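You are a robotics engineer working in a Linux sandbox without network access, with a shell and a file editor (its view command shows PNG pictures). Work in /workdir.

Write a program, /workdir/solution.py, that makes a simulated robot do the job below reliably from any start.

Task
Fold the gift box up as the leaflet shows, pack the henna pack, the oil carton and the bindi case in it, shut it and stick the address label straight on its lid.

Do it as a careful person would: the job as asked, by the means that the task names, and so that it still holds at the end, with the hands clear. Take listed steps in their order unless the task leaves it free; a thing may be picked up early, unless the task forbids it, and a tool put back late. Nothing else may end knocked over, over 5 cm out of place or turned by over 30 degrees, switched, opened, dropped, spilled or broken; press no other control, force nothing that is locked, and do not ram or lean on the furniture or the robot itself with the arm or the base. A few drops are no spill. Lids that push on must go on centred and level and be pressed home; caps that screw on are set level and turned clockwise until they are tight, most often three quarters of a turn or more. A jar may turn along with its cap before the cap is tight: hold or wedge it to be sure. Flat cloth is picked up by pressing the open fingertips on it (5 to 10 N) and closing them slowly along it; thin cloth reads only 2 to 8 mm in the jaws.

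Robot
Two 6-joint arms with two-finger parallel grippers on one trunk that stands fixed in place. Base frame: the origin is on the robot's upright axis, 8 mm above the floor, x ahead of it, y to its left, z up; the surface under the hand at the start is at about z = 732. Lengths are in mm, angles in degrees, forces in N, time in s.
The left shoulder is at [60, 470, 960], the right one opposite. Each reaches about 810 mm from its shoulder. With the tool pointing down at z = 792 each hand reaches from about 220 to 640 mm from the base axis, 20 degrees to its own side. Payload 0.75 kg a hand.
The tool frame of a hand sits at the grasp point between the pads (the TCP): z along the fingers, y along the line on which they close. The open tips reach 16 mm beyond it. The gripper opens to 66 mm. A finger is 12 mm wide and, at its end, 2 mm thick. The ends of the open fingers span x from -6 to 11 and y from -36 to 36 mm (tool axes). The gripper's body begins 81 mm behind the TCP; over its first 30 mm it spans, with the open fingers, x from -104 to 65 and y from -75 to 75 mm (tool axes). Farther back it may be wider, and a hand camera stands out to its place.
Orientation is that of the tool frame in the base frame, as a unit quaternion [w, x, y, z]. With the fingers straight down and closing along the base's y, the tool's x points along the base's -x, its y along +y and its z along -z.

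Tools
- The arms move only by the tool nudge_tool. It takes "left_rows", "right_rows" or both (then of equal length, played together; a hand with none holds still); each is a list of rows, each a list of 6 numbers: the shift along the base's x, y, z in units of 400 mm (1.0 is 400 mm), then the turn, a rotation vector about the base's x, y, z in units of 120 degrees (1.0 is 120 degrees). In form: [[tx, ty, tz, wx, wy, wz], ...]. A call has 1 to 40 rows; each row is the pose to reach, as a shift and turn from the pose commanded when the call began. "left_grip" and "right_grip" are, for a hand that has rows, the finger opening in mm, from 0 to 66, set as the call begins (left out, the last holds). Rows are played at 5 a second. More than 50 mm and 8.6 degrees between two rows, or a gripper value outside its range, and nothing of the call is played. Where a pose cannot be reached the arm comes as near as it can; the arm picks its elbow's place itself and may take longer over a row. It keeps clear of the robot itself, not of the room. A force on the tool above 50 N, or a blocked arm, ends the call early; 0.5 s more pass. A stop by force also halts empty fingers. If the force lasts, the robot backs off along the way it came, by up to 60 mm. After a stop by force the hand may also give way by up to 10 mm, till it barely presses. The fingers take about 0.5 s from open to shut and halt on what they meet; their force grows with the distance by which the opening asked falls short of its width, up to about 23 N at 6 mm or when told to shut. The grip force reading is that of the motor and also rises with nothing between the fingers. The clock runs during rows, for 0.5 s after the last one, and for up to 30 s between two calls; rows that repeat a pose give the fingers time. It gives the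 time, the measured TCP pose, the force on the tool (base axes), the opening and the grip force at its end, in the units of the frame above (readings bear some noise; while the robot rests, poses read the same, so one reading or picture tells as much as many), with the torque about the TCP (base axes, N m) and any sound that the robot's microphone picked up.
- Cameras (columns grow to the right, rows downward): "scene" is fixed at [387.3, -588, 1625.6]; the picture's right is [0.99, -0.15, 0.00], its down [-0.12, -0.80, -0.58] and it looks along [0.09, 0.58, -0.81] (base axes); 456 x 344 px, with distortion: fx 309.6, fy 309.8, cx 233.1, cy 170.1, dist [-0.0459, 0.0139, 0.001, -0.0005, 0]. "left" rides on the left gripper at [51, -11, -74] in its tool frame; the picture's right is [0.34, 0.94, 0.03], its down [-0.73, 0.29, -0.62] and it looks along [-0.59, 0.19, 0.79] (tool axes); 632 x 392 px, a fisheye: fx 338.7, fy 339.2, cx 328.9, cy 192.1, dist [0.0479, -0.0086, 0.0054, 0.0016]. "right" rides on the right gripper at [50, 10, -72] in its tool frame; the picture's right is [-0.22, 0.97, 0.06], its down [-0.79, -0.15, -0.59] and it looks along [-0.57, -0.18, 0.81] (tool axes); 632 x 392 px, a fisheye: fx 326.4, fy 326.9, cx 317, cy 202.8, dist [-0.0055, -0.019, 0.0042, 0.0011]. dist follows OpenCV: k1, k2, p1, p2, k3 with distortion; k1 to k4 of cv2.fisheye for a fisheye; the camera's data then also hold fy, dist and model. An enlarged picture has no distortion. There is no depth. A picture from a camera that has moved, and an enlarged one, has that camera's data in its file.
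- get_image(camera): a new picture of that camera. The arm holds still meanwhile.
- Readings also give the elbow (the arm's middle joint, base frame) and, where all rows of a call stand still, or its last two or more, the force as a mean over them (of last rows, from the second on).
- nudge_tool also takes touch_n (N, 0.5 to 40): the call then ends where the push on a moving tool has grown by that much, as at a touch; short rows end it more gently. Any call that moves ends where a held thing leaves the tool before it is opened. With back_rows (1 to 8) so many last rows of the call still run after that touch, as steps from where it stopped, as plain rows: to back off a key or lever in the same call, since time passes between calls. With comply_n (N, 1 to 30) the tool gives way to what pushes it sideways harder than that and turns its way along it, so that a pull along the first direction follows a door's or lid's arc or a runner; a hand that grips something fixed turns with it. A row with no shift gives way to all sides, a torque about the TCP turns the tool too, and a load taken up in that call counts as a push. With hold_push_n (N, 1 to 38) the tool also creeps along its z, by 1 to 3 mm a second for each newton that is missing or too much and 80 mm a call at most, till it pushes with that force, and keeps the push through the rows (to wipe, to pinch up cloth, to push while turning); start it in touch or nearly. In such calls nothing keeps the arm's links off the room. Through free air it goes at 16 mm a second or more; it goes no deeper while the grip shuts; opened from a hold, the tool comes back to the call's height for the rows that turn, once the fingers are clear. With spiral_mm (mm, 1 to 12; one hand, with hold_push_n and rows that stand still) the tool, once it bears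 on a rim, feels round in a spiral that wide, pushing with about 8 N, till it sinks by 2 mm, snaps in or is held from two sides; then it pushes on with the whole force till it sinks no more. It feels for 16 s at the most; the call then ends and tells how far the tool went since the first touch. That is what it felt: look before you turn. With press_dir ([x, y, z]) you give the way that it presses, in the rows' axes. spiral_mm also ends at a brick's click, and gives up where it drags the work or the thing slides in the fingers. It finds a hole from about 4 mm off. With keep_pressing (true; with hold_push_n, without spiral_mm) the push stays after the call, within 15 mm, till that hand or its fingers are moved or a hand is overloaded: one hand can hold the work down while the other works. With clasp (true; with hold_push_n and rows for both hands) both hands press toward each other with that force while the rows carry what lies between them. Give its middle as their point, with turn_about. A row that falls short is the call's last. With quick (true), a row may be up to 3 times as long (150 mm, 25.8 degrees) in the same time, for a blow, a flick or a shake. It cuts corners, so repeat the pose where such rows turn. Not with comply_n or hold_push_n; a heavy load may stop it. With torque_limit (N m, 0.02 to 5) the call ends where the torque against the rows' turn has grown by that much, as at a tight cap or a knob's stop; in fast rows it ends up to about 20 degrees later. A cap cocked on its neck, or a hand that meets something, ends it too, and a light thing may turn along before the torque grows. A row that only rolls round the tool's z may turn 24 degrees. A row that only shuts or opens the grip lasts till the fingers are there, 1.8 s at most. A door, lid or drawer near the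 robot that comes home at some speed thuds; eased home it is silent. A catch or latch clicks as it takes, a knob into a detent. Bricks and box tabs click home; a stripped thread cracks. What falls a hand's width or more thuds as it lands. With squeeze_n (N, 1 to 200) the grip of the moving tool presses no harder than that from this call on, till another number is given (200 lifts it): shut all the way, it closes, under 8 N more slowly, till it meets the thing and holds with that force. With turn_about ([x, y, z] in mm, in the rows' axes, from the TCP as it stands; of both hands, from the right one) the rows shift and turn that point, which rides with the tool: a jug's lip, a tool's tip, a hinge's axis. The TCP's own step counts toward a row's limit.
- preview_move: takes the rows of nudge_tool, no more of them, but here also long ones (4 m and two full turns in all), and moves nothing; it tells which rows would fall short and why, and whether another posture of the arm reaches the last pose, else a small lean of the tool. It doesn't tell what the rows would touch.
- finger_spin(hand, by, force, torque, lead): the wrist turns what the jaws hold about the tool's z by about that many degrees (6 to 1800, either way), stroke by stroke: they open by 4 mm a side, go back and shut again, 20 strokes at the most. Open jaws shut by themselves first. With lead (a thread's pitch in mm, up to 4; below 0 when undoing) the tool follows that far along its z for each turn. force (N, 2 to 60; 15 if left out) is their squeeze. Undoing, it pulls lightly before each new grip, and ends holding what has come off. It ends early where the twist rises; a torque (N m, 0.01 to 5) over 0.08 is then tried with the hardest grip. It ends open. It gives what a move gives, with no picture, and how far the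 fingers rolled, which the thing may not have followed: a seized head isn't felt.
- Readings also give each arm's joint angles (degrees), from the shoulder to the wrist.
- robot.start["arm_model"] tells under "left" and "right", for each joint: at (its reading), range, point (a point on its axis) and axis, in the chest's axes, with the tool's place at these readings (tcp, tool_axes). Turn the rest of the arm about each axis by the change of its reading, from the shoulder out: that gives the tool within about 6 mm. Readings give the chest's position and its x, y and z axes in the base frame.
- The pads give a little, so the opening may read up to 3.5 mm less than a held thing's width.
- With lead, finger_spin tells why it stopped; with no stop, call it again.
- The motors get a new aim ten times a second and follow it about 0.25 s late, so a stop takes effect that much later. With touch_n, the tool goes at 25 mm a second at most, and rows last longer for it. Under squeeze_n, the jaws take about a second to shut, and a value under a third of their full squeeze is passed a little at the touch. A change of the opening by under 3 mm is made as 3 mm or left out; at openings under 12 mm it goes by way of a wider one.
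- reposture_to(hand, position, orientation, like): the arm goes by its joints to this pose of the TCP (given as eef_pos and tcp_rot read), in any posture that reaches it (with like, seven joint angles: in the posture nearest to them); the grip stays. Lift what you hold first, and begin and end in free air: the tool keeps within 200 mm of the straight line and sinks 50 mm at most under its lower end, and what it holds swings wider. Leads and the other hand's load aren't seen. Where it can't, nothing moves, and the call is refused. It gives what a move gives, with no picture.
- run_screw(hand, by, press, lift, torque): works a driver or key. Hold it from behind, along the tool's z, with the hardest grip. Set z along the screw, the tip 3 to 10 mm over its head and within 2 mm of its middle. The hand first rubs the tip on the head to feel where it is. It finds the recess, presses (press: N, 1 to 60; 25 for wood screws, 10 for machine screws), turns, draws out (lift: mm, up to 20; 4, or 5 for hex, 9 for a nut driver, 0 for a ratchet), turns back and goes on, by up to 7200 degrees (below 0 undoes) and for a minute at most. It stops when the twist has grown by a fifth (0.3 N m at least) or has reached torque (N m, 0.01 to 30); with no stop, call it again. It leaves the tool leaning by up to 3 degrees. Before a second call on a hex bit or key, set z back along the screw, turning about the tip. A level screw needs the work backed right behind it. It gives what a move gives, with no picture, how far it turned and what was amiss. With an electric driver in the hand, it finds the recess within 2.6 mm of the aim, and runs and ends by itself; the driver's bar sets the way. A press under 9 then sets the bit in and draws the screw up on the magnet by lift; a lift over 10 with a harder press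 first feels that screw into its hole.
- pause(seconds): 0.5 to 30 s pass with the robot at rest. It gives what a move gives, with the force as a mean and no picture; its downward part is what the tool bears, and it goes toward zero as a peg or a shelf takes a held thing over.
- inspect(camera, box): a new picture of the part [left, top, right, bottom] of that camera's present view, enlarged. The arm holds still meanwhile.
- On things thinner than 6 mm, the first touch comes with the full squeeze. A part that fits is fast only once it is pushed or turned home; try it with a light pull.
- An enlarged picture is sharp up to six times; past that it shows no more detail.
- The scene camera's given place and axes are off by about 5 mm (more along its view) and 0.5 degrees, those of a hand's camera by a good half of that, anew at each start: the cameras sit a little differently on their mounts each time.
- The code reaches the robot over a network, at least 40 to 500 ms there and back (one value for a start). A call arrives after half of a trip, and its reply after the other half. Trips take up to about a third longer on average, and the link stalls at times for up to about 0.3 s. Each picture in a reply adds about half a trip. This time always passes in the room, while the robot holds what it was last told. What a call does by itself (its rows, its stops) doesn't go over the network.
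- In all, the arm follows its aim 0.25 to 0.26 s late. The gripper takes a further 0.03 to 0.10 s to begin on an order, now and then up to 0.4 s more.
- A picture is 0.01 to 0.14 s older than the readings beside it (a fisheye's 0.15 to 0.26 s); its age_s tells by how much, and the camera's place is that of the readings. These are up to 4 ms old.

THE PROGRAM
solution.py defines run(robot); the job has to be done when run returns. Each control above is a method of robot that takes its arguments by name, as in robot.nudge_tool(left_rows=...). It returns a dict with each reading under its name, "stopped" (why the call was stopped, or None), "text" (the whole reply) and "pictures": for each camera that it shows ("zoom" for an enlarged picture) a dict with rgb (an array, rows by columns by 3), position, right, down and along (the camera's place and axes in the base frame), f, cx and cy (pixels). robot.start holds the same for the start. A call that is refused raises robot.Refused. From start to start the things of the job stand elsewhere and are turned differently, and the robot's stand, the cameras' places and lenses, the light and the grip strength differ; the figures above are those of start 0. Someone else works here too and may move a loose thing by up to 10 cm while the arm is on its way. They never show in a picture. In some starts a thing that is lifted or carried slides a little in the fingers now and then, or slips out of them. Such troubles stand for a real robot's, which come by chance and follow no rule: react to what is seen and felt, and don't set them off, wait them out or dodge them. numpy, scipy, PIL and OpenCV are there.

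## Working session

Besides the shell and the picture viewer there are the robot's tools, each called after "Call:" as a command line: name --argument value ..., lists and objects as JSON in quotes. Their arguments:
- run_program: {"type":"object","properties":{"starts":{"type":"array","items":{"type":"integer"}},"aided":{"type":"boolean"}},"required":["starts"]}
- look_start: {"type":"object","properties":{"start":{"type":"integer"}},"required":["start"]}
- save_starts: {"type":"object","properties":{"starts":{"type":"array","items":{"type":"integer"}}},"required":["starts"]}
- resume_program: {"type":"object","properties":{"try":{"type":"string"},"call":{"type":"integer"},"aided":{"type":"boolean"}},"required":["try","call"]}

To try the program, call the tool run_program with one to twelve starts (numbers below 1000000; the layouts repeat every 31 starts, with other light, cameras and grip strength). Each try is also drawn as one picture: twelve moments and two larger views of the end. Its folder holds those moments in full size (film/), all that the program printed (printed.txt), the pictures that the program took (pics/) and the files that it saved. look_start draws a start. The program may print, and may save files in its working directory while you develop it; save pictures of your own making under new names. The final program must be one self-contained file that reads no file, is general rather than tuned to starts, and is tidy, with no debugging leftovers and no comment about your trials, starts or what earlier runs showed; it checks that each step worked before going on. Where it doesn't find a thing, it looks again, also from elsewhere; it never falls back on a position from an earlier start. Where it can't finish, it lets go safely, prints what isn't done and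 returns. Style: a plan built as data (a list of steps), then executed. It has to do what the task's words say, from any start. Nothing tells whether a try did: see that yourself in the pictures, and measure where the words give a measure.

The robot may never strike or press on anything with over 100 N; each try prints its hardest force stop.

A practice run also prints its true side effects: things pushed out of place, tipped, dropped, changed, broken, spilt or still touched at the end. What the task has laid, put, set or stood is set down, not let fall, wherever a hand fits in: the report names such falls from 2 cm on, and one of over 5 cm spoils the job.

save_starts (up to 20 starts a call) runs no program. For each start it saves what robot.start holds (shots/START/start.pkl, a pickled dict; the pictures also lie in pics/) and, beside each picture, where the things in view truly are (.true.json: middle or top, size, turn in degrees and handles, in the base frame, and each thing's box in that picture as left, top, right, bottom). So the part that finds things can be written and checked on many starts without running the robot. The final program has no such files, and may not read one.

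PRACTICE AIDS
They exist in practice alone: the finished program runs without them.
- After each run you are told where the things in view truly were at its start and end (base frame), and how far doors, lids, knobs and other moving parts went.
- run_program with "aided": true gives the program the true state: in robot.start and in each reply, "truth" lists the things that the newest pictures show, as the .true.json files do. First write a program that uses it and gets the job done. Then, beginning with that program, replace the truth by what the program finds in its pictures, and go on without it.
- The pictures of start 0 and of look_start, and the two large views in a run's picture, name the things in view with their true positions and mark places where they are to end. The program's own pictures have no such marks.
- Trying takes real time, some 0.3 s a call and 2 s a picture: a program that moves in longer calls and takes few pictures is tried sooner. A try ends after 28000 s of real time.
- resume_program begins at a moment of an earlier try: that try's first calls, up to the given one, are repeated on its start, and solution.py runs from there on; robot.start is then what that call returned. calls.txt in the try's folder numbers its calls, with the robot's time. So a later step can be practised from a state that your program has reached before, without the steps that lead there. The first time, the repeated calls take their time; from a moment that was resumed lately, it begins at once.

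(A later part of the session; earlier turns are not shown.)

```bash
cd /workdir && ls && wc -l src/*.py dev/*.py && cat build.py L
```

```text
L
build.py
dev
mont.py
pics
runs
shots
show.py
solution.py
src
start0
  155 src/10_geometry.py
  126 src/20_motion.py
  149 src/30_vision.py
  101 src/40_calibrate.py
   10 src/50_job.py
   25 dev/base0.py
   31 dev/base1.py
   45 dev/blank.py
   18 dev/cam.py
   16 dev/e1.py
   27 dev/e2.py
   77 dev/hooks.py
   39 dev/kin.py
   10 dev/lib.py
   13 dev/stats.py
   18 dev/t1.py
   17 dev/t2.py
   27 dev/t3.py
   24 dev/t4.py
   16 dev/t5.py
   10 dev/t6.py
   11 dev/t7.py
  965 total
import sys,glob,base64,zlib,re
src=''.join(open(f).read() for f in sorted(glob.glob('/workdir/src/*.py')))
if sys.argv[1]=='final':
    out='\n'.join(l for l in src.split('\n') if not l.endswith('# DEV'))
else:
    st=''
    if len(sys.argv)>2:
        d=glob.glob('/workdir/runs/'+sys.argv[2]+'*')[0]; raw=open(f'{d}/cp_{sys.argv[3]}.pkl','rb').read()
        st=base64.b64encode(zlib.compress(raw)).decode()
        import pickle; print('resume',d,'call',pickle.loads(raw)['calls'])
    out=src+open('/workdir/dev/hooks.py').read()+'\nSTATE=%r\n'%st+open('/workdir/dev/'+sys.argv[1]+'.py').read()
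compile(out,'solution.py','exec'); open('/workdir/solution.py','w').write(out)
#!/bin/bash
# show log of the latest (or given) run and montage its snaps
cd /workdir; D=$(ls -d runs/${1}* | tail -1); echo $D; date +%H:%M
grep -v '^  File\|^    ' $D/log.txt | tail -${2:-60} | cut -c1-${3:-260}
ls $D/s[0-9]*.png >/dev/null 2>&1 && python3 mont.py pics/m.png ${COLS:-4} ${W:-440} 0 $(ls $D/s[0-9]*.png | tail -${N:-16})
```

```bash
cd /workdir && cat src/10_geometry.py src/20_motion.py
```

```text
"""Fold a roll-end gift box, pack three gifts in it, shut it and label its lid.

Lengths are in mm and angles in degrees. A pose is a pair (position, rotation matrix).
The box frame has its origin on the table under the middle of the box's floor,
x from the front wall to the back wall, y to the left and z up.
"""
import cv2
import numpy as np
from scipy import ndimage as ndi
from scipy.optimize import least_squares
from scipy.spatial.transform import Rotation

HANDS = ("left", "right")
SIDE = {"left": 1.0, "right": -1.0}
OTHER = {"left": "right", "right": "left"}


class Failed(Exception):
    """A step did not work and cannot be mended."""


# ---------------------------------------------------------------- geometry

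def vec(*values):
    return np.array(values, float)


def unit(v):
    return v / np.linalg.norm(v, axis=-1, keepdims=True)


def cos(angle):
    return np.cos(np.radians(angle))


def sin(angle):
    return np.sin(np.radians(angle))


def atan2(y, x):
    return np.degrees(np.arctan2(y, x))


def acos(c):
    return np.degrees(np.arccos(np.clip(c, -1, 1)))


def wrap(angle, period=360.0):
    return (angle + period / 2) % period - period / 2


def rx(a):
    return np.array([[1, 0, 0], [0, cos(a), -sin(a)], [0, sin(a), cos(a)]])


def ry(a):
    return np.array([[cos(a), 0, sin(a)], [0, 1, 0], [-sin(a), 0, cos(a)]])


def rz(a):
    return np.array([[cos(a), -sin(a), 0], [sin(a), cos(a), 0], [0, 0, 1]])


def turn_of(matrix):
    return Rotation.from_matrix(matrix).as_rotvec(degrees=True)


def matrix_of(turn):
    return Rotation.from_rotvec(turn, degrees=True).as_matrix()


def compose(a, b):
    return a[0] + a[1] @ b[0], a[1] @ b[1]


def invert(a):
    return -a[1].T @ a[0], a[1].T


def apply(pose, points):
    return np.asarray(points, float) @ pose[1].T + pose[0]


def blend(a, b, share):
    return a[0] + share * (b[0] - a[0]), matrix_of(share * turn_of(b[1] @ a[1].T)) @ a[1]


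def yaw_of(pose):
    return atan2(pose[1][1, 0], pose[1][0, 0])


UP = vec(0, 0, 1)
DOWN = ry(180)

# ---------------------------------------------------------------- arm kinematics

UPPER_ARM, FOREARM, WRIST_TO_TCP, ELBOW_CRANK = 305.94, 300.0, 199.8, 11.31
TCP_TO_TIP = 16.0
JOINT_LOW = vec(-170, -100, 22, -170, 8, -170)
JOINT_HIGH = vec(170, 68, 174, 170, 123, 170)


def shoulder(hand):
    return vec(60, 470 * SIDE[hand], 960)


def chain(hand, q):
    """The TCP pose, and a point on each joint's axis and that axis."""
    s = -SIDE[hand]
    waist = rz(s * q[0])
    fore = waist @ ry(q[1] + q[2])
    rolled = fore @ rz(s * q[3])
    tool = rolled @ ry(q[4]) @ rz(s * q[5])
    root = shoulder(hand)
    elbow = root + waist @ ry(q[1] + ELBOW_CRANK)[:, 2] * UPPER_ARM
    wrist = elbow + fore[:, 2] * FOREARM
    points = np.array([root, root, elbow, wrist, wrist, wrist])
    axes = np.array([s * UP, waist[:, 1], waist[:, 1], s * fore[:, 2], rolled[:, 1], s * tool[:, 2]])
    return (wrist + tool[:, 2] * WRIST_TO_TCP, tool), points, axes


def forward(hand, q):
    return chain(hand, q)[0]


def inverse(hand, pose):
    """Joint angles, elbow up, for a TCP pose."""
    s = -SIDE[hand]
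    w = pose[0] - pose[1][:, 2] * WRIST_TO_TCP - shoulder(hand)
    bearing, reach = atan2(w[1], w[0]), np.linalg.norm(w)
    lift = acos((UPPER_ARM ** 2 + reach ** 2 - FOREARM ** 2) / (2 * UPPER_ARM * reach))
    bend = acos((reach ** 2 - UPPER_ARM ** 2 - FOREARM ** 2) / (2 * UPPER_ARM * FOREARM))
    upper = atan2(np.hypot(w[0], w[1]), w[2]) - lift - ELBOW_CRANK
    elbow = bend + ELBOW_CRANK
    m = (rz(bearing) @ ry(upper + elbow)).T @ pose[1]
    return vec(s * bearing, upper, elbow, s * atan2(m[1, 2], m[0, 2]), acos(m[2, 2]), s * atan2(m[2, 1], -m[2, 0]))


def gravity_load(hand, q):
    """Rough torque of the arm's own weight on each joint, in N m."""
    (_, tool), points, axes = chain(hand, q)
    root, elbow, wrist = points[0], points[2], points[3]
    links = ((0.8, root + 0.7 * (elbow - root), 2), (0.75, elbow + 0.6 * (wrist - elbow), 3),
             (0.9, wrist + tool @ vec(-12, 0, 90), 6))
    load = np.zeros(6)
    for mass, centre, n in links:
        lever = centre - points[:n]
        load[:n] += 0.00981 * mass * (lever[:, 0] * axes[:n, 1] - lever[:, 1] * axes[:n, 0])
    return load


def read_pose(reply, hand):
    w, x, y, z = reply[hand + "_tcp_rot"]
    return vec(*reply[hand + "_eef_pos"]), Rotation.from_quat([x, y, z, w]).as_matrix()


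# ---------------------------------------------------------------- motion

class Arm:
    """One arm: where its fingertips truly are, and what to command to get them somewhere."""

    SAG = vec(0, -0.15, -0.13, -0.55, -0.4, 0)
    FRICTION = vec(0.28, 0.7, 0.38, 0.1, 0.1, 0.3)

    def __init__(self, hand, reply):
        self.hand = hand
        self.offset, self.flex, self.shift = np.zeros(6), np.zeros(6), np.zeros(3)
        self.sag, self.friction = self.SAG.copy(), self.FRICTION.copy()
        self.heading = np.zeros(6)
        self.history = []
        self.read(reply)
        self.aim = self.q.copy()
        self.command = forward(hand, self.motor_angles(self.q, self.heading))[0], DOWN

    def read(self, reply):
        self.q = inverse(self.hand, read_pose(reply, self.hand))
        self.width = reply[self.hand + "_width"]

    def tip_at(self, q):
        p, r = forward(self.hand, q + self.offset + self.flex * gravity_load(self.hand, q))
        return p + self.shift + TCP_TO_TIP * r[:, 2], r

    @property
    def tip(self):
        return self.tip_at(self.q)

    @property
    def goal(self):
        return self.tip_at(self.aim)

    def joints_for(self, tip):
        q = inverse(self.hand, (tip[0] - self.shift - TCP_TO_TIP * tip[1][:, 2], tip[1])) - self.offset
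        return q - self.flex * gravity_load(self.hand, q - self.flex * gravity_load(self.hand, q))

    def reaches(self, tip):
        q = self.joints_for(tip)
        return bool(np.all(q > JOINT_LOW) and np.all(q < JOINT_HIGH))

    def motor_angles(self, q, heading):
        return q + self.sag * gravity_load(self.hand, q) + self.friction * heading

    def rows_for(self, tips):
        """Rows that lead the joints by their sag and friction, so that the tips follow the poses."""
        origin, rows = self.command, []
        for tip in tips:
            q = self.joints_for(tip)
            self.heading = np.clip(self.heading + (q - self.aim) / 0.1, -1, 1)
            self.aim = q
            self.command = forward(self.hand, self.motor_angles(q, self.heading))
            rows.append(np.r_[(self.command[0] - origin[0]) / 400, turn_of(self.command[1] @ origin[1].T) / 120].tolist())
        return rows

    def remember(self):
        self.history.append((self.command, self.q, self.heading, gravity_load(self.hand, self.q)))

    def learn_servo(self):
        """Fit sag, friction and the command's zero to the moves remembered in free air."""
        spread = np.r_[[6.0] * 3, [0.3] * 3, 0.001, 0.02, 0.02, 0.1, 0.1, 0.001, 0.3 * self.FRICTION]

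        def misfit(x):
            errors = [inverse(self.hand, (p + x[:3], r @ matrix_of(x[3:6]))) - q
                      - (self.SAG + x[6:12]) * load - (self.FRICTION + x[12:]) * heading
                      for (p, r), q, heading, load in self.history]
            return np.r_[(np.array(errors) / vec(0.08, 0.2, 0.2, 0.2, 0.2, 0.2)).ravel(), x / spread]

        x = least_squares(misfit, np.zeros(18), loss="soft_l1", max_nfev=8).x
        self.command = self.command[0] + x[:3], self.command[1] @ matrix_of(x[3:6])
        self.sag, self.friction = self.SAG + x[6:12], self.FRICTION + x[12:]
        self.history = []


class Rig:
    """Both arms and the cameras."""

    def __init__(self, robot):
        self.robot = robot
        self.reply = robot.start
        self.arms = {hand: Arm(hand, robot.start) for hand in HANDS}
        self.mounts = {hand: compose(invert(self.arms[hand].tip), camera_pose(robot.start["pictures"][hand]))
                       for hand in HANDS}

    def move(self, paths, speed=100.0, grips=None, dwell=0, **options):
        """Lead the fingertips through poses at `speed` mm/s; two paths of equal length go in step."""
        legs = max(len(path) for path in paths.values())
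        tips = {hand: [self.arms[hand].goal] for hand in paths}
        for leg in range(legs):
            ends = {hand: (tips[hand][-1], path[min(leg, len(path) - 1)]) for hand, path in paths.items()}
            count = max(max(np.linalg.norm(b[0] - a[0]) / min(speed / 5, 32),
                            np.linalg.norm(turn_of(b[1] @ a[1].T)) / min(speed / 12, 5.5)) for a, b in ends.values())
            count = max(1, int(np.ceil(count - 1e-3)))
            for hand, (a, b) in ends.items():
                tips[hand] += [blend(a, b, (i + 1) / count) for i in range(count)]
        tips = {hand: poses[1:] + poses[-1:] * dwell for hand, poses in tips.items()}
        for hand, poses in tips.items():
            if not all(self.arms[hand].reaches(pose) for pose in poses):
                raise Failed(f"the {hand} hand cannot reach along its path")
        heard = ""
        for first in range(0, len(next(iter(tips.values()))), 40):
            call = {hand + "_rows": self.arms[hand].rows_for(poses[first:first + 40]) for hand, poses in tips.items()}
            call.update({hand + "_grip": float(width) for hand, width in (grips or {}).items()})
            heard += self.play(dict(call, **options))
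            grips = None
        return heard

    def play(self, call):
        self.reply = self.robot.nudge_tool(**call)
        for arm in self.arms.values():
            arm.read(self.reply)
        if self.reply["stopped"] or "out of reach" in self.reply["text"]:
            raise Failed("a move ended early")
        return self.reply["text"]

    def grip(self, hand, width, **options):
        self.move({hand: [self.arms[hand].goal]}, grips={hand: width}, dwell=3, **options)
        return self.arms[hand].width

    def look(self, camera):
        picture = self.robot.get_image(camera=camera)["pictures"][camera]
        pose = compose(self.arms[camera].tip, self.mounts[camera]) if camera in HANDS else camera_pose(picture)
        return View(picture, pose)
```

```bash
cd /workdir && cat src/30_vision.py src/40_calibrate.py src/50_job.py dev/hooks.py
```

```text
# ---------------------------------------------------------------- pictures

def camera_pose(picture):
    axes = np.array([picture["right"], picture["down"], picture["along"]], float).T
    return vec(*picture["position"]), Rotation.from_matrix(axes).as_matrix()


def sample(image, pixels):
    """Image values at pixels; NaN outside the picture."""
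    grid = pixels.astype(np.float32).reshape(len(pixels), -1, 2)
    values = cv2.remap(image, grid[..., 0], grid[..., 1], cv2.INTER_LINEAR,
                       borderMode=cv2.BORDER_CONSTANT, borderValue=(np.nan,) * 4)
    return values.reshape(pixels.shape[:-1] + image.shape[2:])


class View:
    """A picture with its lens and the camera's pose."""

    def __init__(self, picture, pose):
        self.lens = {key: value for key, value in picture.items() if key != "rgb"}
        self.rgb = np.asarray(picture["rgb"], np.uint8)
        self.pose = pose

    def pixels(self, points):
        """Pixels of points given in the camera's frame."""
        lens = self.lens
        x, y, z = np.moveaxis(points, -1, 0)
        if lens.get("model") == "fisheye":
            radius = np.hypot(x, y) + 1e-9
            angle = np.arctan2(radius, z)
            gain = angle * np.polyval([*lens["dist"][::-1], 1], angle ** 2) / radius
            x, y = x * gain, y * gain
        else:
            x, y = x / np.maximum(z, 1e-3), y / np.maximum(z, 1e-3)
            if "dist" in lens:
                k1, k2, p1, p2, k3 = lens["dist"]
                r2 = x * x + y * y
                gain = np.polyval([k3, k2, k1, 1], r2)
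                x, y = (x * gain + 2 * p1 * x * y + p2 * (r2 + 2 * x * x),
                        y * gain + p1 * (r2 + 2 * y * y) + 2 * p2 * x * y)
        return np.stack([lens["cx"] + lens["f"] * x, lens["cy"] + lens.get("fy", lens["f"]) * y], -1)

    def project(self, points):
        return self.pixels(apply(invert(self.pose), points))

    def smooth(self):
        return cv2.GaussianBlur(self.rgb.astype(np.float32), (0, 0), 0.7)

    def dark(self):
        """Where the robot's own black parts fill the picture."""
        value = self.smooth().max(-1)
        dark = value < 0.42 * np.percentile(value, 75)
        return ndi.binary_dilation(ndi.binary_opening(dark, iterations=2), iterations=3)

    def pinkness(self):
        """High on the card, lower on the table, NaN on the robot."""
        pink = np.log(self.smooth() + 12) @ np.float32([0.3, -1, 0.7])
        pink[self.dark()] = np.nan
        return pink


def edge_points(polygon, step=4.0, shortest=5.0, trim=1.5):
    """Points along a flat polygon's sides, and the outward normals there."""
    polygon = np.asarray(polygon, float)
    following = np.roll(polygon, -1, 0)
    winding = np.sign(np.sum(polygon[:, 0] * following[:, 1] - polygon[:, 1] * following[:, 0]))
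    points, normals = [], []
    for a, b in zip(polygon, following):
        length = np.linalg.norm(b - a)
        if length >= shortest:
            along, count = (b - a) / length, max(1, int((length - 2 * trim) / step))
            for s in trim + (np.arange(count) + 0.5) / count * (length - 2 * trim):
                points.append([*(a + along * s), 0])
                normals.append([winding * along[1], -winding * along[0], 0])
    return np.array(points), np.array(normals)


def strongest(response, offsets, reach):
    """For each row, the offset of the highest response, nearer ones preferred, and its height."""
    best = np.clip((response * np.exp(-0.5 * (offsets / reach) ** 2)).argmax(1), 1, len(offsets) - 2)
    before, peak, after = (response[np.arange(len(best)), best + d] for d in (-1, 0, 1))
    fine = np.clip(0.5 * (before - after) / (before - 2 * peak + after - 1e-9), -1, 1)
    return offsets[best] + fine * (offsets[1] - offsets[0]), peak


# ---------------------------------------------------------------- the flat blank

CARD = 3.0
HALF_OUTLINE = [
    (-93.8, 0), (-94.6, 3.8), (-96.7, 7.1), (-100, 9.2), (-103.7, 10), (-103.7, 85), (-101.6, 85), (-100, 106.7),
    (-85.9, 131.4), (-58.3, 131.4), (-54.3, 127.4), (-52.3, 127.4), (-52.3, 141.4), (-48.4, 141.4), (-45.4, 197.5),
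    (-8, 197.5), (-7, 200.2), (7, 200.2), (8, 197.5), (45.4, 197.5), (48.4, 141.4), (52.3, 141.4), (52.3, 127.4),
    (54.3, 127.4), (58.3, 131.4), (85.9, 131.4), (100, 106.7), (101.6, 85), (103.5, 85), (103.5, 77), (105.8, 77),
    (108.8, 88.5), (118, 100), (133, 111.8), (148.5, 120), (181.5, 120), (196.1, 77), (203, 77), (203, 72), (229, 72),
    (236.5, 70), (242.8, 65.3), (247.2, 59), (249.2, 51.7), (249.2, 0)]
OUTLINE = np.array(HALF_OUTLINE + [(x, -y) for x, y in HALF_OUTLINE[-2:0:-1]])


def search_blank(view, height):
    """Rough pose of the flat blank anywhere on the table."""
    cell, half = 4.0, 75
    xs, ys = np.arange(-150, 950, cell), np.arange(-650, 650, cell)
    ground = np.stack([*np.meshgrid(xs, ys, indexing="ij"), np.full((len(xs), len(ys)), height)], -1)
    pink = sample(view.pinkness(), view.project(ground))
    slopes = np.nan_to_num(np.stack([ndi.gaussian_filter(pink, 0.7, order=o, truncate=2) for o in ((1, 0), (0, 1))], -1))
    slopes /= np.linalg.norm(slopes, axis=-1, keepdims=True) + 0.02
    slopes = cv2.GaussianBlur(slopes.astype(np.float32), (0, 0), 2.0)
    points, normals = edge_points(OUTLINE)
    found = []
    for yaw in range(-60, 61, 3):
        template = np.zeros((2 * half + 1, 2 * half + 1, 2), np.float32)
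        cells = np.round((points @ rz(yaw).T)[:, :2] / cell).astype(int) + half
        np.add.at(template, tuple(cells.T), -(normals @ rz(yaw).T)[:, :2])
        _, score, _, (j, i) = cv2.minMaxLoc(cv2.matchTemplate(slopes, template, cv2.TM_CCORR))
        found.append((score, xs[i + half], ys[j + half], yaw))
    _, x, y, yaw = max(found)
    return vec(x, y, height), rz(yaw)


def fit_blank(view, guess, reaches=(30, 20, 12, 7, 4, 3)):
    """The flat blank's pose in the camera's frame, and how many outline points agree with it."""
    pink = view.pinkness()
    points, normals = edge_points(OUTLINE)
    points[:, 2] = CARD
    pose = compose(invert(view.pose), guess)
    for reach in reaches:
        seen = apply(pose, points)
        pixels = view.pixels(seen)
        along = unit(view.pixels(apply(pose, points + 0.5 * np.cross(UP, normals))) - pixels)
        out = np.c_[-along[:, 1], along[:, 0]]
        offsets = np.arange(-reach - 3, reach + 3.01, 0.5)
        profiles = sample(pink, pixels[:, None] + out[:, None] * offsets[:, None])
        drop = -ndi.gaussian_filter1d(profiles, 1.6 if reach < 10 else 3, axis=1, order=1, truncate=2.5)
        shift, strength = strongest(np.nan_to_num(drop)[:, 5:-5], offsets[5:-5], reach)
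        if np.sum(strength > 0) < 30:
            return pose, 0
        use = strength > 0.4 * np.percentile(strength[strength > 0], 70)
        target, out, seen = (pixels + out * shift[:, None])[use], out[use], seen[use]
        centre = seen.mean(0)

        def nudge(x):
            return centre + x[3:] - matrix_of(x[:3]) @ centre, matrix_of(x[:3])

        fit = least_squares(lambda x: np.sum((view.pixels(apply(nudge(x), seen)) - target) * out, 1),
                            np.zeros(6), loss="cauchy", f_scale=max(0.4, reach / 8), max_nfev=20)
        pose = compose(nudge(fit.x), pose)
    return pose, int(np.sum(np.abs(fit.fun) < 0.8))


# ---------------------------------------------------------------- calibration

NOMINAL_TABLE = 740.0
# Bearing from the shoulder, lean along it, lean across it, roll, and the camera's distance from the blank.
CALIBRATION_VIEWS = [(0, 0, 0, -50, 300), (0, -30, 0, -70, 230), (0, -35, -25, -30, 210), (0, 5, -20, -20, 230),
                     (0, 10, 0, 15, 200), (0, -30, 0, 0, 200), (0, -25, 25, 35, 230), (0, -5, 25, -20, 200),
                     (0, -20, 15, -95, 220), (0, -15, -15, -120, 240)]


def viewpoint(rig, hand, target, rotation, distance):
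    """The fingertip pose from which the hand's camera sees a point, clear of the fingers."""
    position, axes = rig.mounts[hand]
    ray = unit(axes @ vec(0, -0.2, 1))
    return target - rotation @ (position + distance * ray), rotation


def find_blank(rig):
    """Look for the flat blank from above, with either hand and from several places."""
    for hand, x, y in (("right", 310, -80), ("left", 310, 120), ("right", 360, -200), ("left", 380, 60)):
        rig.move({hand: [(vec(x, y, 1020), ry(10) @ DOWN)], OTHER[hand]: [rest_pose(OTHER[hand])]}, 160)
        view = rig.look(hand)
        seen, agreeing = fit_blank(view, search_blank(view, NOMINAL_TABLE))
        if agreeing > 110:
            position = compose(view.pose, seen)
            return position[0], rz(yaw_of(position))
    raise Failed("the flat box is nowhere to be seen")


def rest_pose(hand):
    return vec(330, 380 * SIDE[hand], 1000), rz(-20 * SIDE[hand]) @ DOWN


def survey_blank(rig, hand, blank):
    """See the blank from many postures: a list of (joint angles, the blank's pose in the camera)."""
    arm, s, shots = rig.arms[hand], -SIDE[hand], []
    target = apply(blank, vec(55, 0, 0))
    bearing = atan2(*(target - shoulder(hand))[1::-1])
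    for swing, lean, tilt, roll, distance in CALIBRATION_VIEWS:
        for extra in range(0, 40, 5):
            rotation = rz(bearing + s * swing) @ ry(lean - extra) @ rx(s * tilt) @ rz(s * roll) @ DOWN
            position, _ = viewpoint(rig, hand, target, rotation, distance)
            position[2] = max(position[2], blank[0][2] + 110)
            position[0] += max(0, 260 - (position - 215 * rotation[:, 2])[0], 260 - position[0])
            if arm.joints_for((position, rotation))[2] > 45:
                break
        rig.move({hand: [(position, rotation)]}, 150, dwell=1)
        arm.remember()
        view = rig.look(hand)
        seen, agreeing = fit_blank(view, blank)
        if agreeing < 100:
            seen, agreeing = fit_blank(view, search_blank(view, blank[0][2]))
        if agreeing >= 90:
            shots.append((arm.q, seen))
    rig.move({hand: [rest_pose(hand)]}, 160)
    arm.remember()
    return shots


def solve_calibration(rig, shots, blank):
    """Fit both arms' joint errors, their cameras' mounts and the blank's pose to the shots."""
    spread = np.r_[0.7, 0.7, 0.8, 1.5, 2.0, 2.5, 0.001, 0.05, 0.15, 0.3, 0.3, 0.001, [1.5] * 3, [3.0] * 3, [0.3] * 3]
    usual = np.zeros(21)
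    usual[8] = 0.15
    mounts = dict(rig.mounts)
    marks = np.array([[-60, 110, 0], [-60, -110, 0], [180, 0, 0]], float)

    def adopt(x):
        for hand, own in zip(HANDS, x[4:].reshape(2, -1) * spread + usual):
            arm = rig.arms[hand]
            arm.offset, arm.flex, arm.shift = own[:6], own[6:12], own[12:15]
            rig.mounts[hand] = mounts[hand][0] + own[15:18], matrix_of(own[18:]) @ mounts[hand][1]
        return blank[0] + x[:3], rz(x[3]) @ blank[1]

    def errors(x):
        pose, rows = adopt(x), []
        for hand in HANDS:
            for q, seen in shots[hand]:
                points = np.vstack([marks, invert(seen)[0] * 0.6])
                camera = compose(rig.arms[hand].tip_at(q), rig.mounts[hand])
                rows.append((apply(compose(camera, seen), points) - apply(pose, points)).ravel())
        return np.array(rows)

    x = np.zeros(46)
    for scale in (6.0, 1.5):
        x = least_squares(lambda x: np.r_[scale * np.arcsinh(errors(x).ravel() / 0.8 / scale), x[4:]], x, max_nfev=5).x
    misses = np.sqrt(np.mean(errors(x) ** 2, 1))
    return adopt(x), misses


def calibrate(rig):
    blank = find_blank(rig)
    rig.move({hand: [rest_pose(hand)] for hand in HANDS}, 160)
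    shots = {hand: survey_blank(rig, hand, blank) for hand in HANDS}
    blank, misses = solve_calibration(rig, shots, blank)
    log("calibration", [len(s) for s in shots.values()], misses, blank[0], yaw_of(blank))  # DEV
    for arm in rig.arms.values():
        arm.learn_servo()
        log(arm.hand, arm.offset, arm.flex, arm.shift, rig.mounts[arm.hand][0], arm.sag, arm.friction)  # DEV
    return blank


class Job:
    def __init__(self, rig):
        self.rig, self.arms = rig, rig.arms
        self.box = None

    def move(self, speed=100.0, grips=None, dwell=0, **paths):
        """Move through poses given in the box's frame."""
        return self.rig.move({hand: [compose(self.box, (vec(*p), r)) for p, r in path] for hand, path in paths.items()},
                             speed, grips, dwell)

# ======== DEV HOOKS
import pickle, base64, zlib, traceback, time
np.set_printoptions(suppress=True, precision=2, linewidth=220)
class Dev:
    calls=0; rec=[]; truth={}; views=[]; rig=None; job=None; npic=0; t0=time.process_time(); quiet=False; fresh=set()
def log(*a):
    with open('log.txt','a') as f: print(*a,file=f)
class Spy:
    def __init__(s,robot): s.r=robot; s.start=robot.start; s.Refused=robot.Refused; s.note(robot.start)
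    def note(s,o):
        Dev.fresh={t['name'] for t in o.get('truth') or []}
        for t in o.get('truth') or []: Dev.truth[t['name']]=t
    def __getattr__(s,n):
        def f(**kw):
            o=getattr(s.r,n)(**kw); Dev.calls+=1; s.note(o)
            return o
        return f
SHORT={'front wall':'F','back wall':'B','lid':'lid','tuck flap':'flap'}
for _h in HANDS:
    for _k,_v in {'front ear':'fe','back ear':'be','outer wall':'o','wall top':'t','inner wall':'i','lid wing':'w'}.items(): SHORT[_h+' '+_k]=_h[0].upper()+_v
def tstate():
    T=Dev.truth
    if 'gift box' not in T: return ''
    b=T['gift box']
    return 'box%s y%.0f t%s '%([int(v) for v in b['centre']],b['yaw']+90,b.get('tilt'))+' '.join('%s=%.0f%s'%(v,T['gift box '+k]['now'],'' if 'gift box '+k in Dev.fresh else '?') for k,v in SHORT.items() if 'gift box '+k in T and abs(T['gift box '+k]['now'])>=1)
_play=Rig.play
def play(self,call):
    try: return _play(self,call)
    finally:
        o=self.reply; s='#%d'%Dev.calls
        Dev.rec.append(dict(call=Dev.calls,o={k:v for k,v in o.items() if k!='pictures'},arms={h:dict(q=a.q,aim=a.aim,cmd=a.command,heading=a.heading,sag=a.sag,friction=a.friction,tip=a.tip,goal=a.goal) for h,a in self.arms.items()},hands=[h for h in HANDS if h+'_rows' in call],box=getattr(Dev.job,'box',None)))
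        box=getattr(Dev.job,'box',None)
        for h in HANDS:
            if h+'_rows' in call:
                a=self.arms[h]; fr=invert(box) if box is not None else (np.zeros(3),np.eye(3))
                g=apply(fr,a.goal[0]); s+=' %s %s e%s F%s w%.0f'%(h[0].upper(),g.round(0),(apply(fr,a.tip[0])-g).round(1),(fr[1]@o[h+'_contact_force']).round(0),a.width)
        notes=[l for l in o['text'].split('\n') if not l.startswith(('clock','left_','right_','chest','left joints','right joints'))]
        import re
        if not Dev.quiet or notes: log(re.sub(r' +',' ',s).replace('. ',' ').replace('.]',']').replace('[ ','['),'|',tstate(),o['stopped'] or '',notes or '')
Rig.play=play
_look=Rig.look
def look(self,c,*a,**k):
    v=_look(self,c,*a,**k)
    Dev.views.append(dict(cam=c,call=Dev.calls,lens=v.lens,png=cv2.imencode('.png',v.rgb)[1],pose=v.pose,truth=dict(Dev.truth),tips={h:self.arms[h].tip for h in HANDS},widths={h:self.arms[h].width for h in HANDS},box=getattr(Dev.job,'box',None),angles=dict(getattr(Dev.job,'angles',{}))))
    return v
Rig.look=look
def snap(name,centre=(40,0,30),w=170,cams=('scene',)):
    rig=Dev.rig
    for cam in cams:
        if cam=='scene':
            v=View(Dev.scene,camera_pose(Dev.scene)); c=apply(Dev.job.box,centre); u=v.project(c); r=w*v.lens['f']/np.linalg.norm(c-v.pose[0])
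            bx=np.clip(np.r_[u-[r,.75*r],u+[r,.75*r]],0,[455,343,455,343])
            rgb=rig.robot.inspect(camera='scene',box=[int(x) for x in bx])['pictures']['zoom']['rgb']
        else: rgb=rig.look(cam).rgb[::-1,::-1]
        Dev.npic+=1; cv2.imwrite('s%02d_%s_%s.png'%(Dev.npic,name,cam[0]),np.asarray(rgb,np.uint8)[...,::-1])
    log('  snap',Dev.npic,name,tstate())
def checkpoint(name):
    rig=Dev.rig; r=rig.robot; rig.robot=None; rep=rig.reply; rig.reply={k:v for k,v in rep.items() if k!='pictures'}
    st=dict(rig={k:v for k,v in rig.__dict__.items() if k!='arms'},arms={h:a.__dict__ for h,a in rig.arms.items()},job={k:v for k,v in Dev.job.__dict__.items() if k not in('rig','arms')},calls=Dev.calls,truth=Dev.truth,scene=Dev.scene)
    pickle.dump(st,open('cp_%s.pkl'%name,'wb')); rig.robot=r; rig.reply=rep
    log('== checkpoint',name,'call',Dev.calls,'cpu %.0f'%(time.process_time()-Dev.t0),tstate())
def run(robot):
    spy=Spy(robot)
    if STATE:
        st=pickle.loads(zlib.decompress(base64.b64decode(STATE)))
        rig=Rig.__new__(Rig); rig.__dict__.update(st['rig']); rig.robot=spy; rig.arms={}
        for h in HANDS: rig.arms[h]=Arm.__new__(Arm); rig.arms[h].__dict__.update(st['arms'][h])
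        job=Job(rig); job.__dict__.update(st['job']); Dev.calls=st['calls']; Dev.truth=dict(st['truth'],**Dev.truth); Dev.scene=st['scene']
    else:
        rig=Rig(spy); job=Job(rig); Dev.scene=dict(robot.start['pictures']['scene'],rgb=np.zeros((1,1,3)))
    Dev.rig,Dev.job=rig,job
    try: experiment(job)
    except Exception: log(traceback.format_exc()); print(traceback.format_exc()[-120:])
    pickle.dump(Dev.views,open('views.pkl','wb'))
    pickle.dump(Dev.rec,open('rec.pkl','wb'))
    print('END',tstate())
```

```bash
cd /workdir && cat dev/e1.py dev/e2.py dev/lib.py mont.py; ls runs runs/010_start1 runs/010_start1/film; ./L 010 40
```

```text
def experiment(job):
    rig=job.rig
    job.box=calibrate(rig); checkpoint('cal')
    # finger silhouettes
    RL=rz(-90)@ry(-45)@DOWN
    job.move(left=[((60,110,110),RL)],right=[((60,-70,80),rz(0)@DOWN)],grips={'right':0})
    snap('a',cams=['left'])
    job.move(right=[((60,-70,80),rz(90)@DOWN)]); snap('b',cams=['left'])
    rig.grip('right',66); snap('c',cams=['left']); rig.grip('right',0)
    job.move(right=[((60,-70,80),rz(45)@DOWN)]); snap('d',cams=['left'])
    job.move(right=[((60,-70,80),rz(135)@DOWN)]); snap('e',cams=['left'])
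    rig.move({'left':[rest_pose('left')]})
    R=rz(90)@DOWN
    for y in (-40,-230):
        job.move(right=[((0,y,30),R)])
        for z in (15,10,7,5,3,1,-1,-3,-6,-10,-15,0,10,30): job.move(30,right=[((0,y,z),R)])
def experiment(job):
    rig=job.rig
    rig.grip('right',0)
    for p,RR in (((120,-200),rx(30)@rz(0)@DOWN),((-120,-170),rz(40)@DOWN),((200,-130),rz(50)@ry(-40)@rz(90)@DOWN)):
        job.move(right=[((*p,100),RR),((*p,10),RR)])
        for d in ((0,0,0),(0,0,-4),(0,0,-8),(4,0,-8),(-4,0,-8),(0,4,-8),(0,-4,-8),(0,-4,-12),(0,0,0)): job.move(20,right=[(vec(*p,0)+d,RR)],dwell=3)
        job.move(right=[((*p,100),RR)])
    RL=rz(-90)@ry(-40)@DOWN
    def R(x,z,tilt):
        RR=ry(-tilt)@rz(90)@ry(-15)@DOWN
        f=RR@vec(10,33,0)
        return [(vec(x,-50,z)-f,RR)]
    job.move(left=[((30,70,60),RL)],right=R(-108,30,10),grips={'right':66,'left':0})
    job.move(30,left=[((30,70,13),RL)],right=R(-108,5,10))
    job.move(10,left=[((30,70,6),RL)],right=R(-108,1,10))
    for y,z in ((-104,.3),(-101,.3),(-99,0.3),(-99,4),(-99,8),(-99,12),(-97,18),(-94,25),(-88,30),(-80,30)): job.move(15,right=R(y,z,10))
    snap('b',(0,0,20),cams=['scene','right'])
    def A(a,r=38): return R(-51.6-r*cos(a)-2*sin(a),1.5+r*sin(a),max(-5,min(20,100-a)))
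    for a in (50,70,90,110,130):
        job.move(30,right=sum([A(b) for b in range(40,a+1,10)],[]))
        job.move(60,right=sum([A(b) for b in range(a-10,a-31,-10)],[]))
        job.move(60,right=sum([A(b) for b in range(a-30,max(9,a-81),-10)],[]))
        rig.robot.pause(seconds=10); log('paused',tstate())
    snap('d',(0,0,20),cams=['scene','right'])
    job.move(30,right=sum([A(b) for b in range(40,131,10)],[]))
    rig.robot.pause(seconds=20); log('paused',tstate())
    job.move(60,right=sum([A(b) for b in range(120,49,-10)],[]))
import glob,pickle,sys,json
for _f in sorted(glob.glob('/workdir/src/*.py')): exec(compile(open(_f).read(),_f,'exec'))
np.set_printoptions(suppress=True,precision=2,linewidth=220)
def log(*a): print(*a)
def views(run):
    out=[]
    for d in pickle.load(open(glob.glob('/workdir/runs/'+run+'*')[0]+'/views.pkl','rb')):
        v=View(dict(d['lens'],rgb=cv2.imdecode(d['png'],1)),d['pose']); v.d=d; out.append(v)
    return out
def save(name,im): cv2.imwrite('/workdir/pics/'+name+'.png',np.ascontiguousarray(im[...,::-1]) if im.ndim==3 else im)
import sys
from PIL import Image, ImageDraw
# usage: mont.py out cols scale rot files...
out,cols,w,rot=sys.argv[1],int(sys.argv[2]),int(sys.argv[3]),int(sys.argv[4]); fs=sys.argv[5:]
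ims=[]
for f in fs:
    im=Image.open(f).convert('RGB')
    if rot: im=im.rotate(rot,expand=True)
    im=im.resize((w,int(im.height*w/im.width)),Image.LANCZOS)
    ImageDraw.Draw(im).text((3,3),'/'.join(f.split('/')[-3::2]),fill=(255,255,0))
    ims.append(im)
h=max(i.height for i in ims); rows=(len(ims)+cols-1)//cols
W=Image.new('RGB',(w*cols,h*rows))
for i,im in enumerate(ims): W.paste(im,(w*(i%cols),h*(i//cols)))
W.save(out)
runs:
002_start0
003_start0
004_start2
005_start1
005_start8
006_start1
007_start1
008_start1
009_start1
010_start1

runs/010_start1:
calls.txt
film
film.png
log.txt
pics
printed.txt
rec.pkl
s01_b_s.png
s02_b_r.png
s03_d_s.png
s04_d_r.png
solution.py
views.pkl

runs/010_start1/film:
00_77s.png
01_88s.png
02_98s.png
03_104s.png
04_117s.png
05_134s.png
06_152s.png
07_170s.png
08_206s.png
09_225s.png
10_265s.png
11_295s.png
runs/010_start1
08:35
#78 R [200 -130 -0] e[2.1 0.6 1.7] F[2 1 -3] w0 | box[384, 35, 745] y-3 t0   
#79 R [200 -130 100] e[-0.3 -0.2 -0.9] F[0 -0 -3] w0 | box[384, 35, 745] y-3 t0   
#80 L [30 70 60] e[0.3 0.6 -0.6] F[-4 3 2] w0 R [-76 -40 38] e[-0.4 0.5 -0.4] F[-1 -6 2] w66 | box[384, 35, 745] y-3 t0   
#81 L [30 70 13] e[-0.5 -0.2 -0.2] F[-3 2 3] w0 R [-76 -40 13] e[0.5 -0.1 -0.5] F[2 1 3] w66 | box[384, 35, 745] y-3 t0   
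#82 L [30 70 6] e[0.4 -1.2 3.8] F[-6 6 8] w0 R [-76 -40 9] e[0.3 -0.3 -0.6] F[1 1 2] w66 | box[384, 34, 745] y-3 t0   
#83 R [-72 -40 9] e[-0.7 0.1 -1.1] F[-3 -5 2] w66 | box[384, 34, 745] y-3 t0   
#84 R [-69 -40 9] e[-3.3 0.4 -1.1] F[-5 -6 2] w66 | box[384, 34, 745] y-3 t0   
#85 R [-67 -40 9] e[-5.3 0.5 -1.1] F[-5 -5 3] w66 | box[384, 34, 745] y-3 t0   
#86 R [-67 -40 12] e[-3.4 0.1 -3 ] F[-1 0 -3] w66 | box[386, 33, 745] y-3 t0   
#87 R [-67 -40 16] e[1.1 1.2 -0.2] F[-1 1 -3] w66 | box[386, 33, 745] y-2 t0   
#88 R [-67 -40 20] e[0.9 0.9 -0.3] F[-0 -0 -3] w66 | box[386, 33, 745] y-2 t0   
#89 R [-65 -40 26] e[-0.3 0.7 -0.8] F[-0 -1 -4] w66 | box[386, 33, 745] y-2 t0   
#90 R [-62 -40 33] e[-0.2 -0.1 -0.4] F[-1 0 -4] w66 | box[386, 33, 745] y-2 t0   
#91 R [-56 -40 38] e[-0.3 0.8 0 ] F[-1 -0 -3] w66 | box[386, 33, 745] y-2 t0   
#92 R [-48 -40 38] e[0 0 -0.7] F[-4 -5 1] w66 | box[386, 33, 745] y-2 t0   
  snap 2 b box[386, 33, 745] y-2 t0 
#95 R [-47 -40 44] e[-0.2 1.2 0 ] F[-1 -1 -2] w66 | box[386, 33, 745] y-2 t0   
#96 R [-58 -40 28] e[0.8 0.1 -0.7] F[1 1 2] w66 | box[386, 33, 745] y-2 t0   
#97 R [-59 -40 22] e[1.2 -0.6 -0.6] F[1 1 2] w66 | box[386, 33, 745] y-2 t0   
paused box[386, 33, 745] y-2 t0 
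#99 R [-36 -40 51] e[-1 0.7 -0.9] F[-1 -1 -2] w66 | box[386, 33, 745] y-2 t0   
#100 R [-52 -40 40] e[1.3 0.2 -0.8] F[0 1 1] w66 | box[386, 33, 745] y-2 t0   
#101 R [-59 -40 22] e[1.2 -0.4 -0.8] F[0 1 1] w66 | box[386, 33, 745] y-2 t0   
paused box[386, 33, 745] y-2 t0 
#103 R [-22 -40 48] e[0.4 0.5 -0.5] F[-3 -5 2] w66 | box[386, 33, 745] y-2 t0   
#104 R [-42 -40 48] e[0.4 0.3 -0.5] F[2 5 -2] w66 | box[386, 33, 745] y-2 t0   
#105 R [-59 -40 22] e[0.4 -0.1 -0.2] F[1 1 2] w66 | box[386, 33, 745] y-2 t0   
paused box[386, 33, 745] y-2 t0 
#107 R [-7 -40 37] e[0.6 0.5 0.6] F[-4 -5 1] w66 | box[386, 33, 745] y-2 t0   
#108 R [-30 -40 53] e[-0.8 1.1 -1 ] F[4 7 -2] w66 | box[386, 33, 745] y-2 t0   
#109 R [-55 -40 34] e[0.4 -0.5 -1.1] F[1 1 2] w66 | box[386, 33, 745] y-2 t0   
paused box[386, 33, 745] y-2 t0 
#111 R [4 -40 30] e[0.1 0.9 -0.1] F[-5 -6 2] w66 | box[386, 33, 745] y-2 t0   
#112 R [-14 -40 42] e[-1.6 2.5 -1.4] F[4 7 -3] w66 | box[386, 33, 745] y-2 t0   
#113 R [-47 -40 44] e[0.5 -0.1 -0.1] F[1 1 0] w66 | box[386, 33, 745] y-2 t0   
paused box[386, 33, 745] y-2 t0 
  snap 4 d box[386, 33, 745] y-2 t0 
#117 R [4 -40 30] e[-0.1 0.1 0.1] F[-5 -6 1] w66 | box[386, 33, 745] y-2 t0   
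paused box[386, 33, 745] y-2 t0 
#119 R [-47 -40 44] e[1.1 -0.1 -0.1] F[1 2 0] w66 | box[386, 33, 745] y-2 t0   
```

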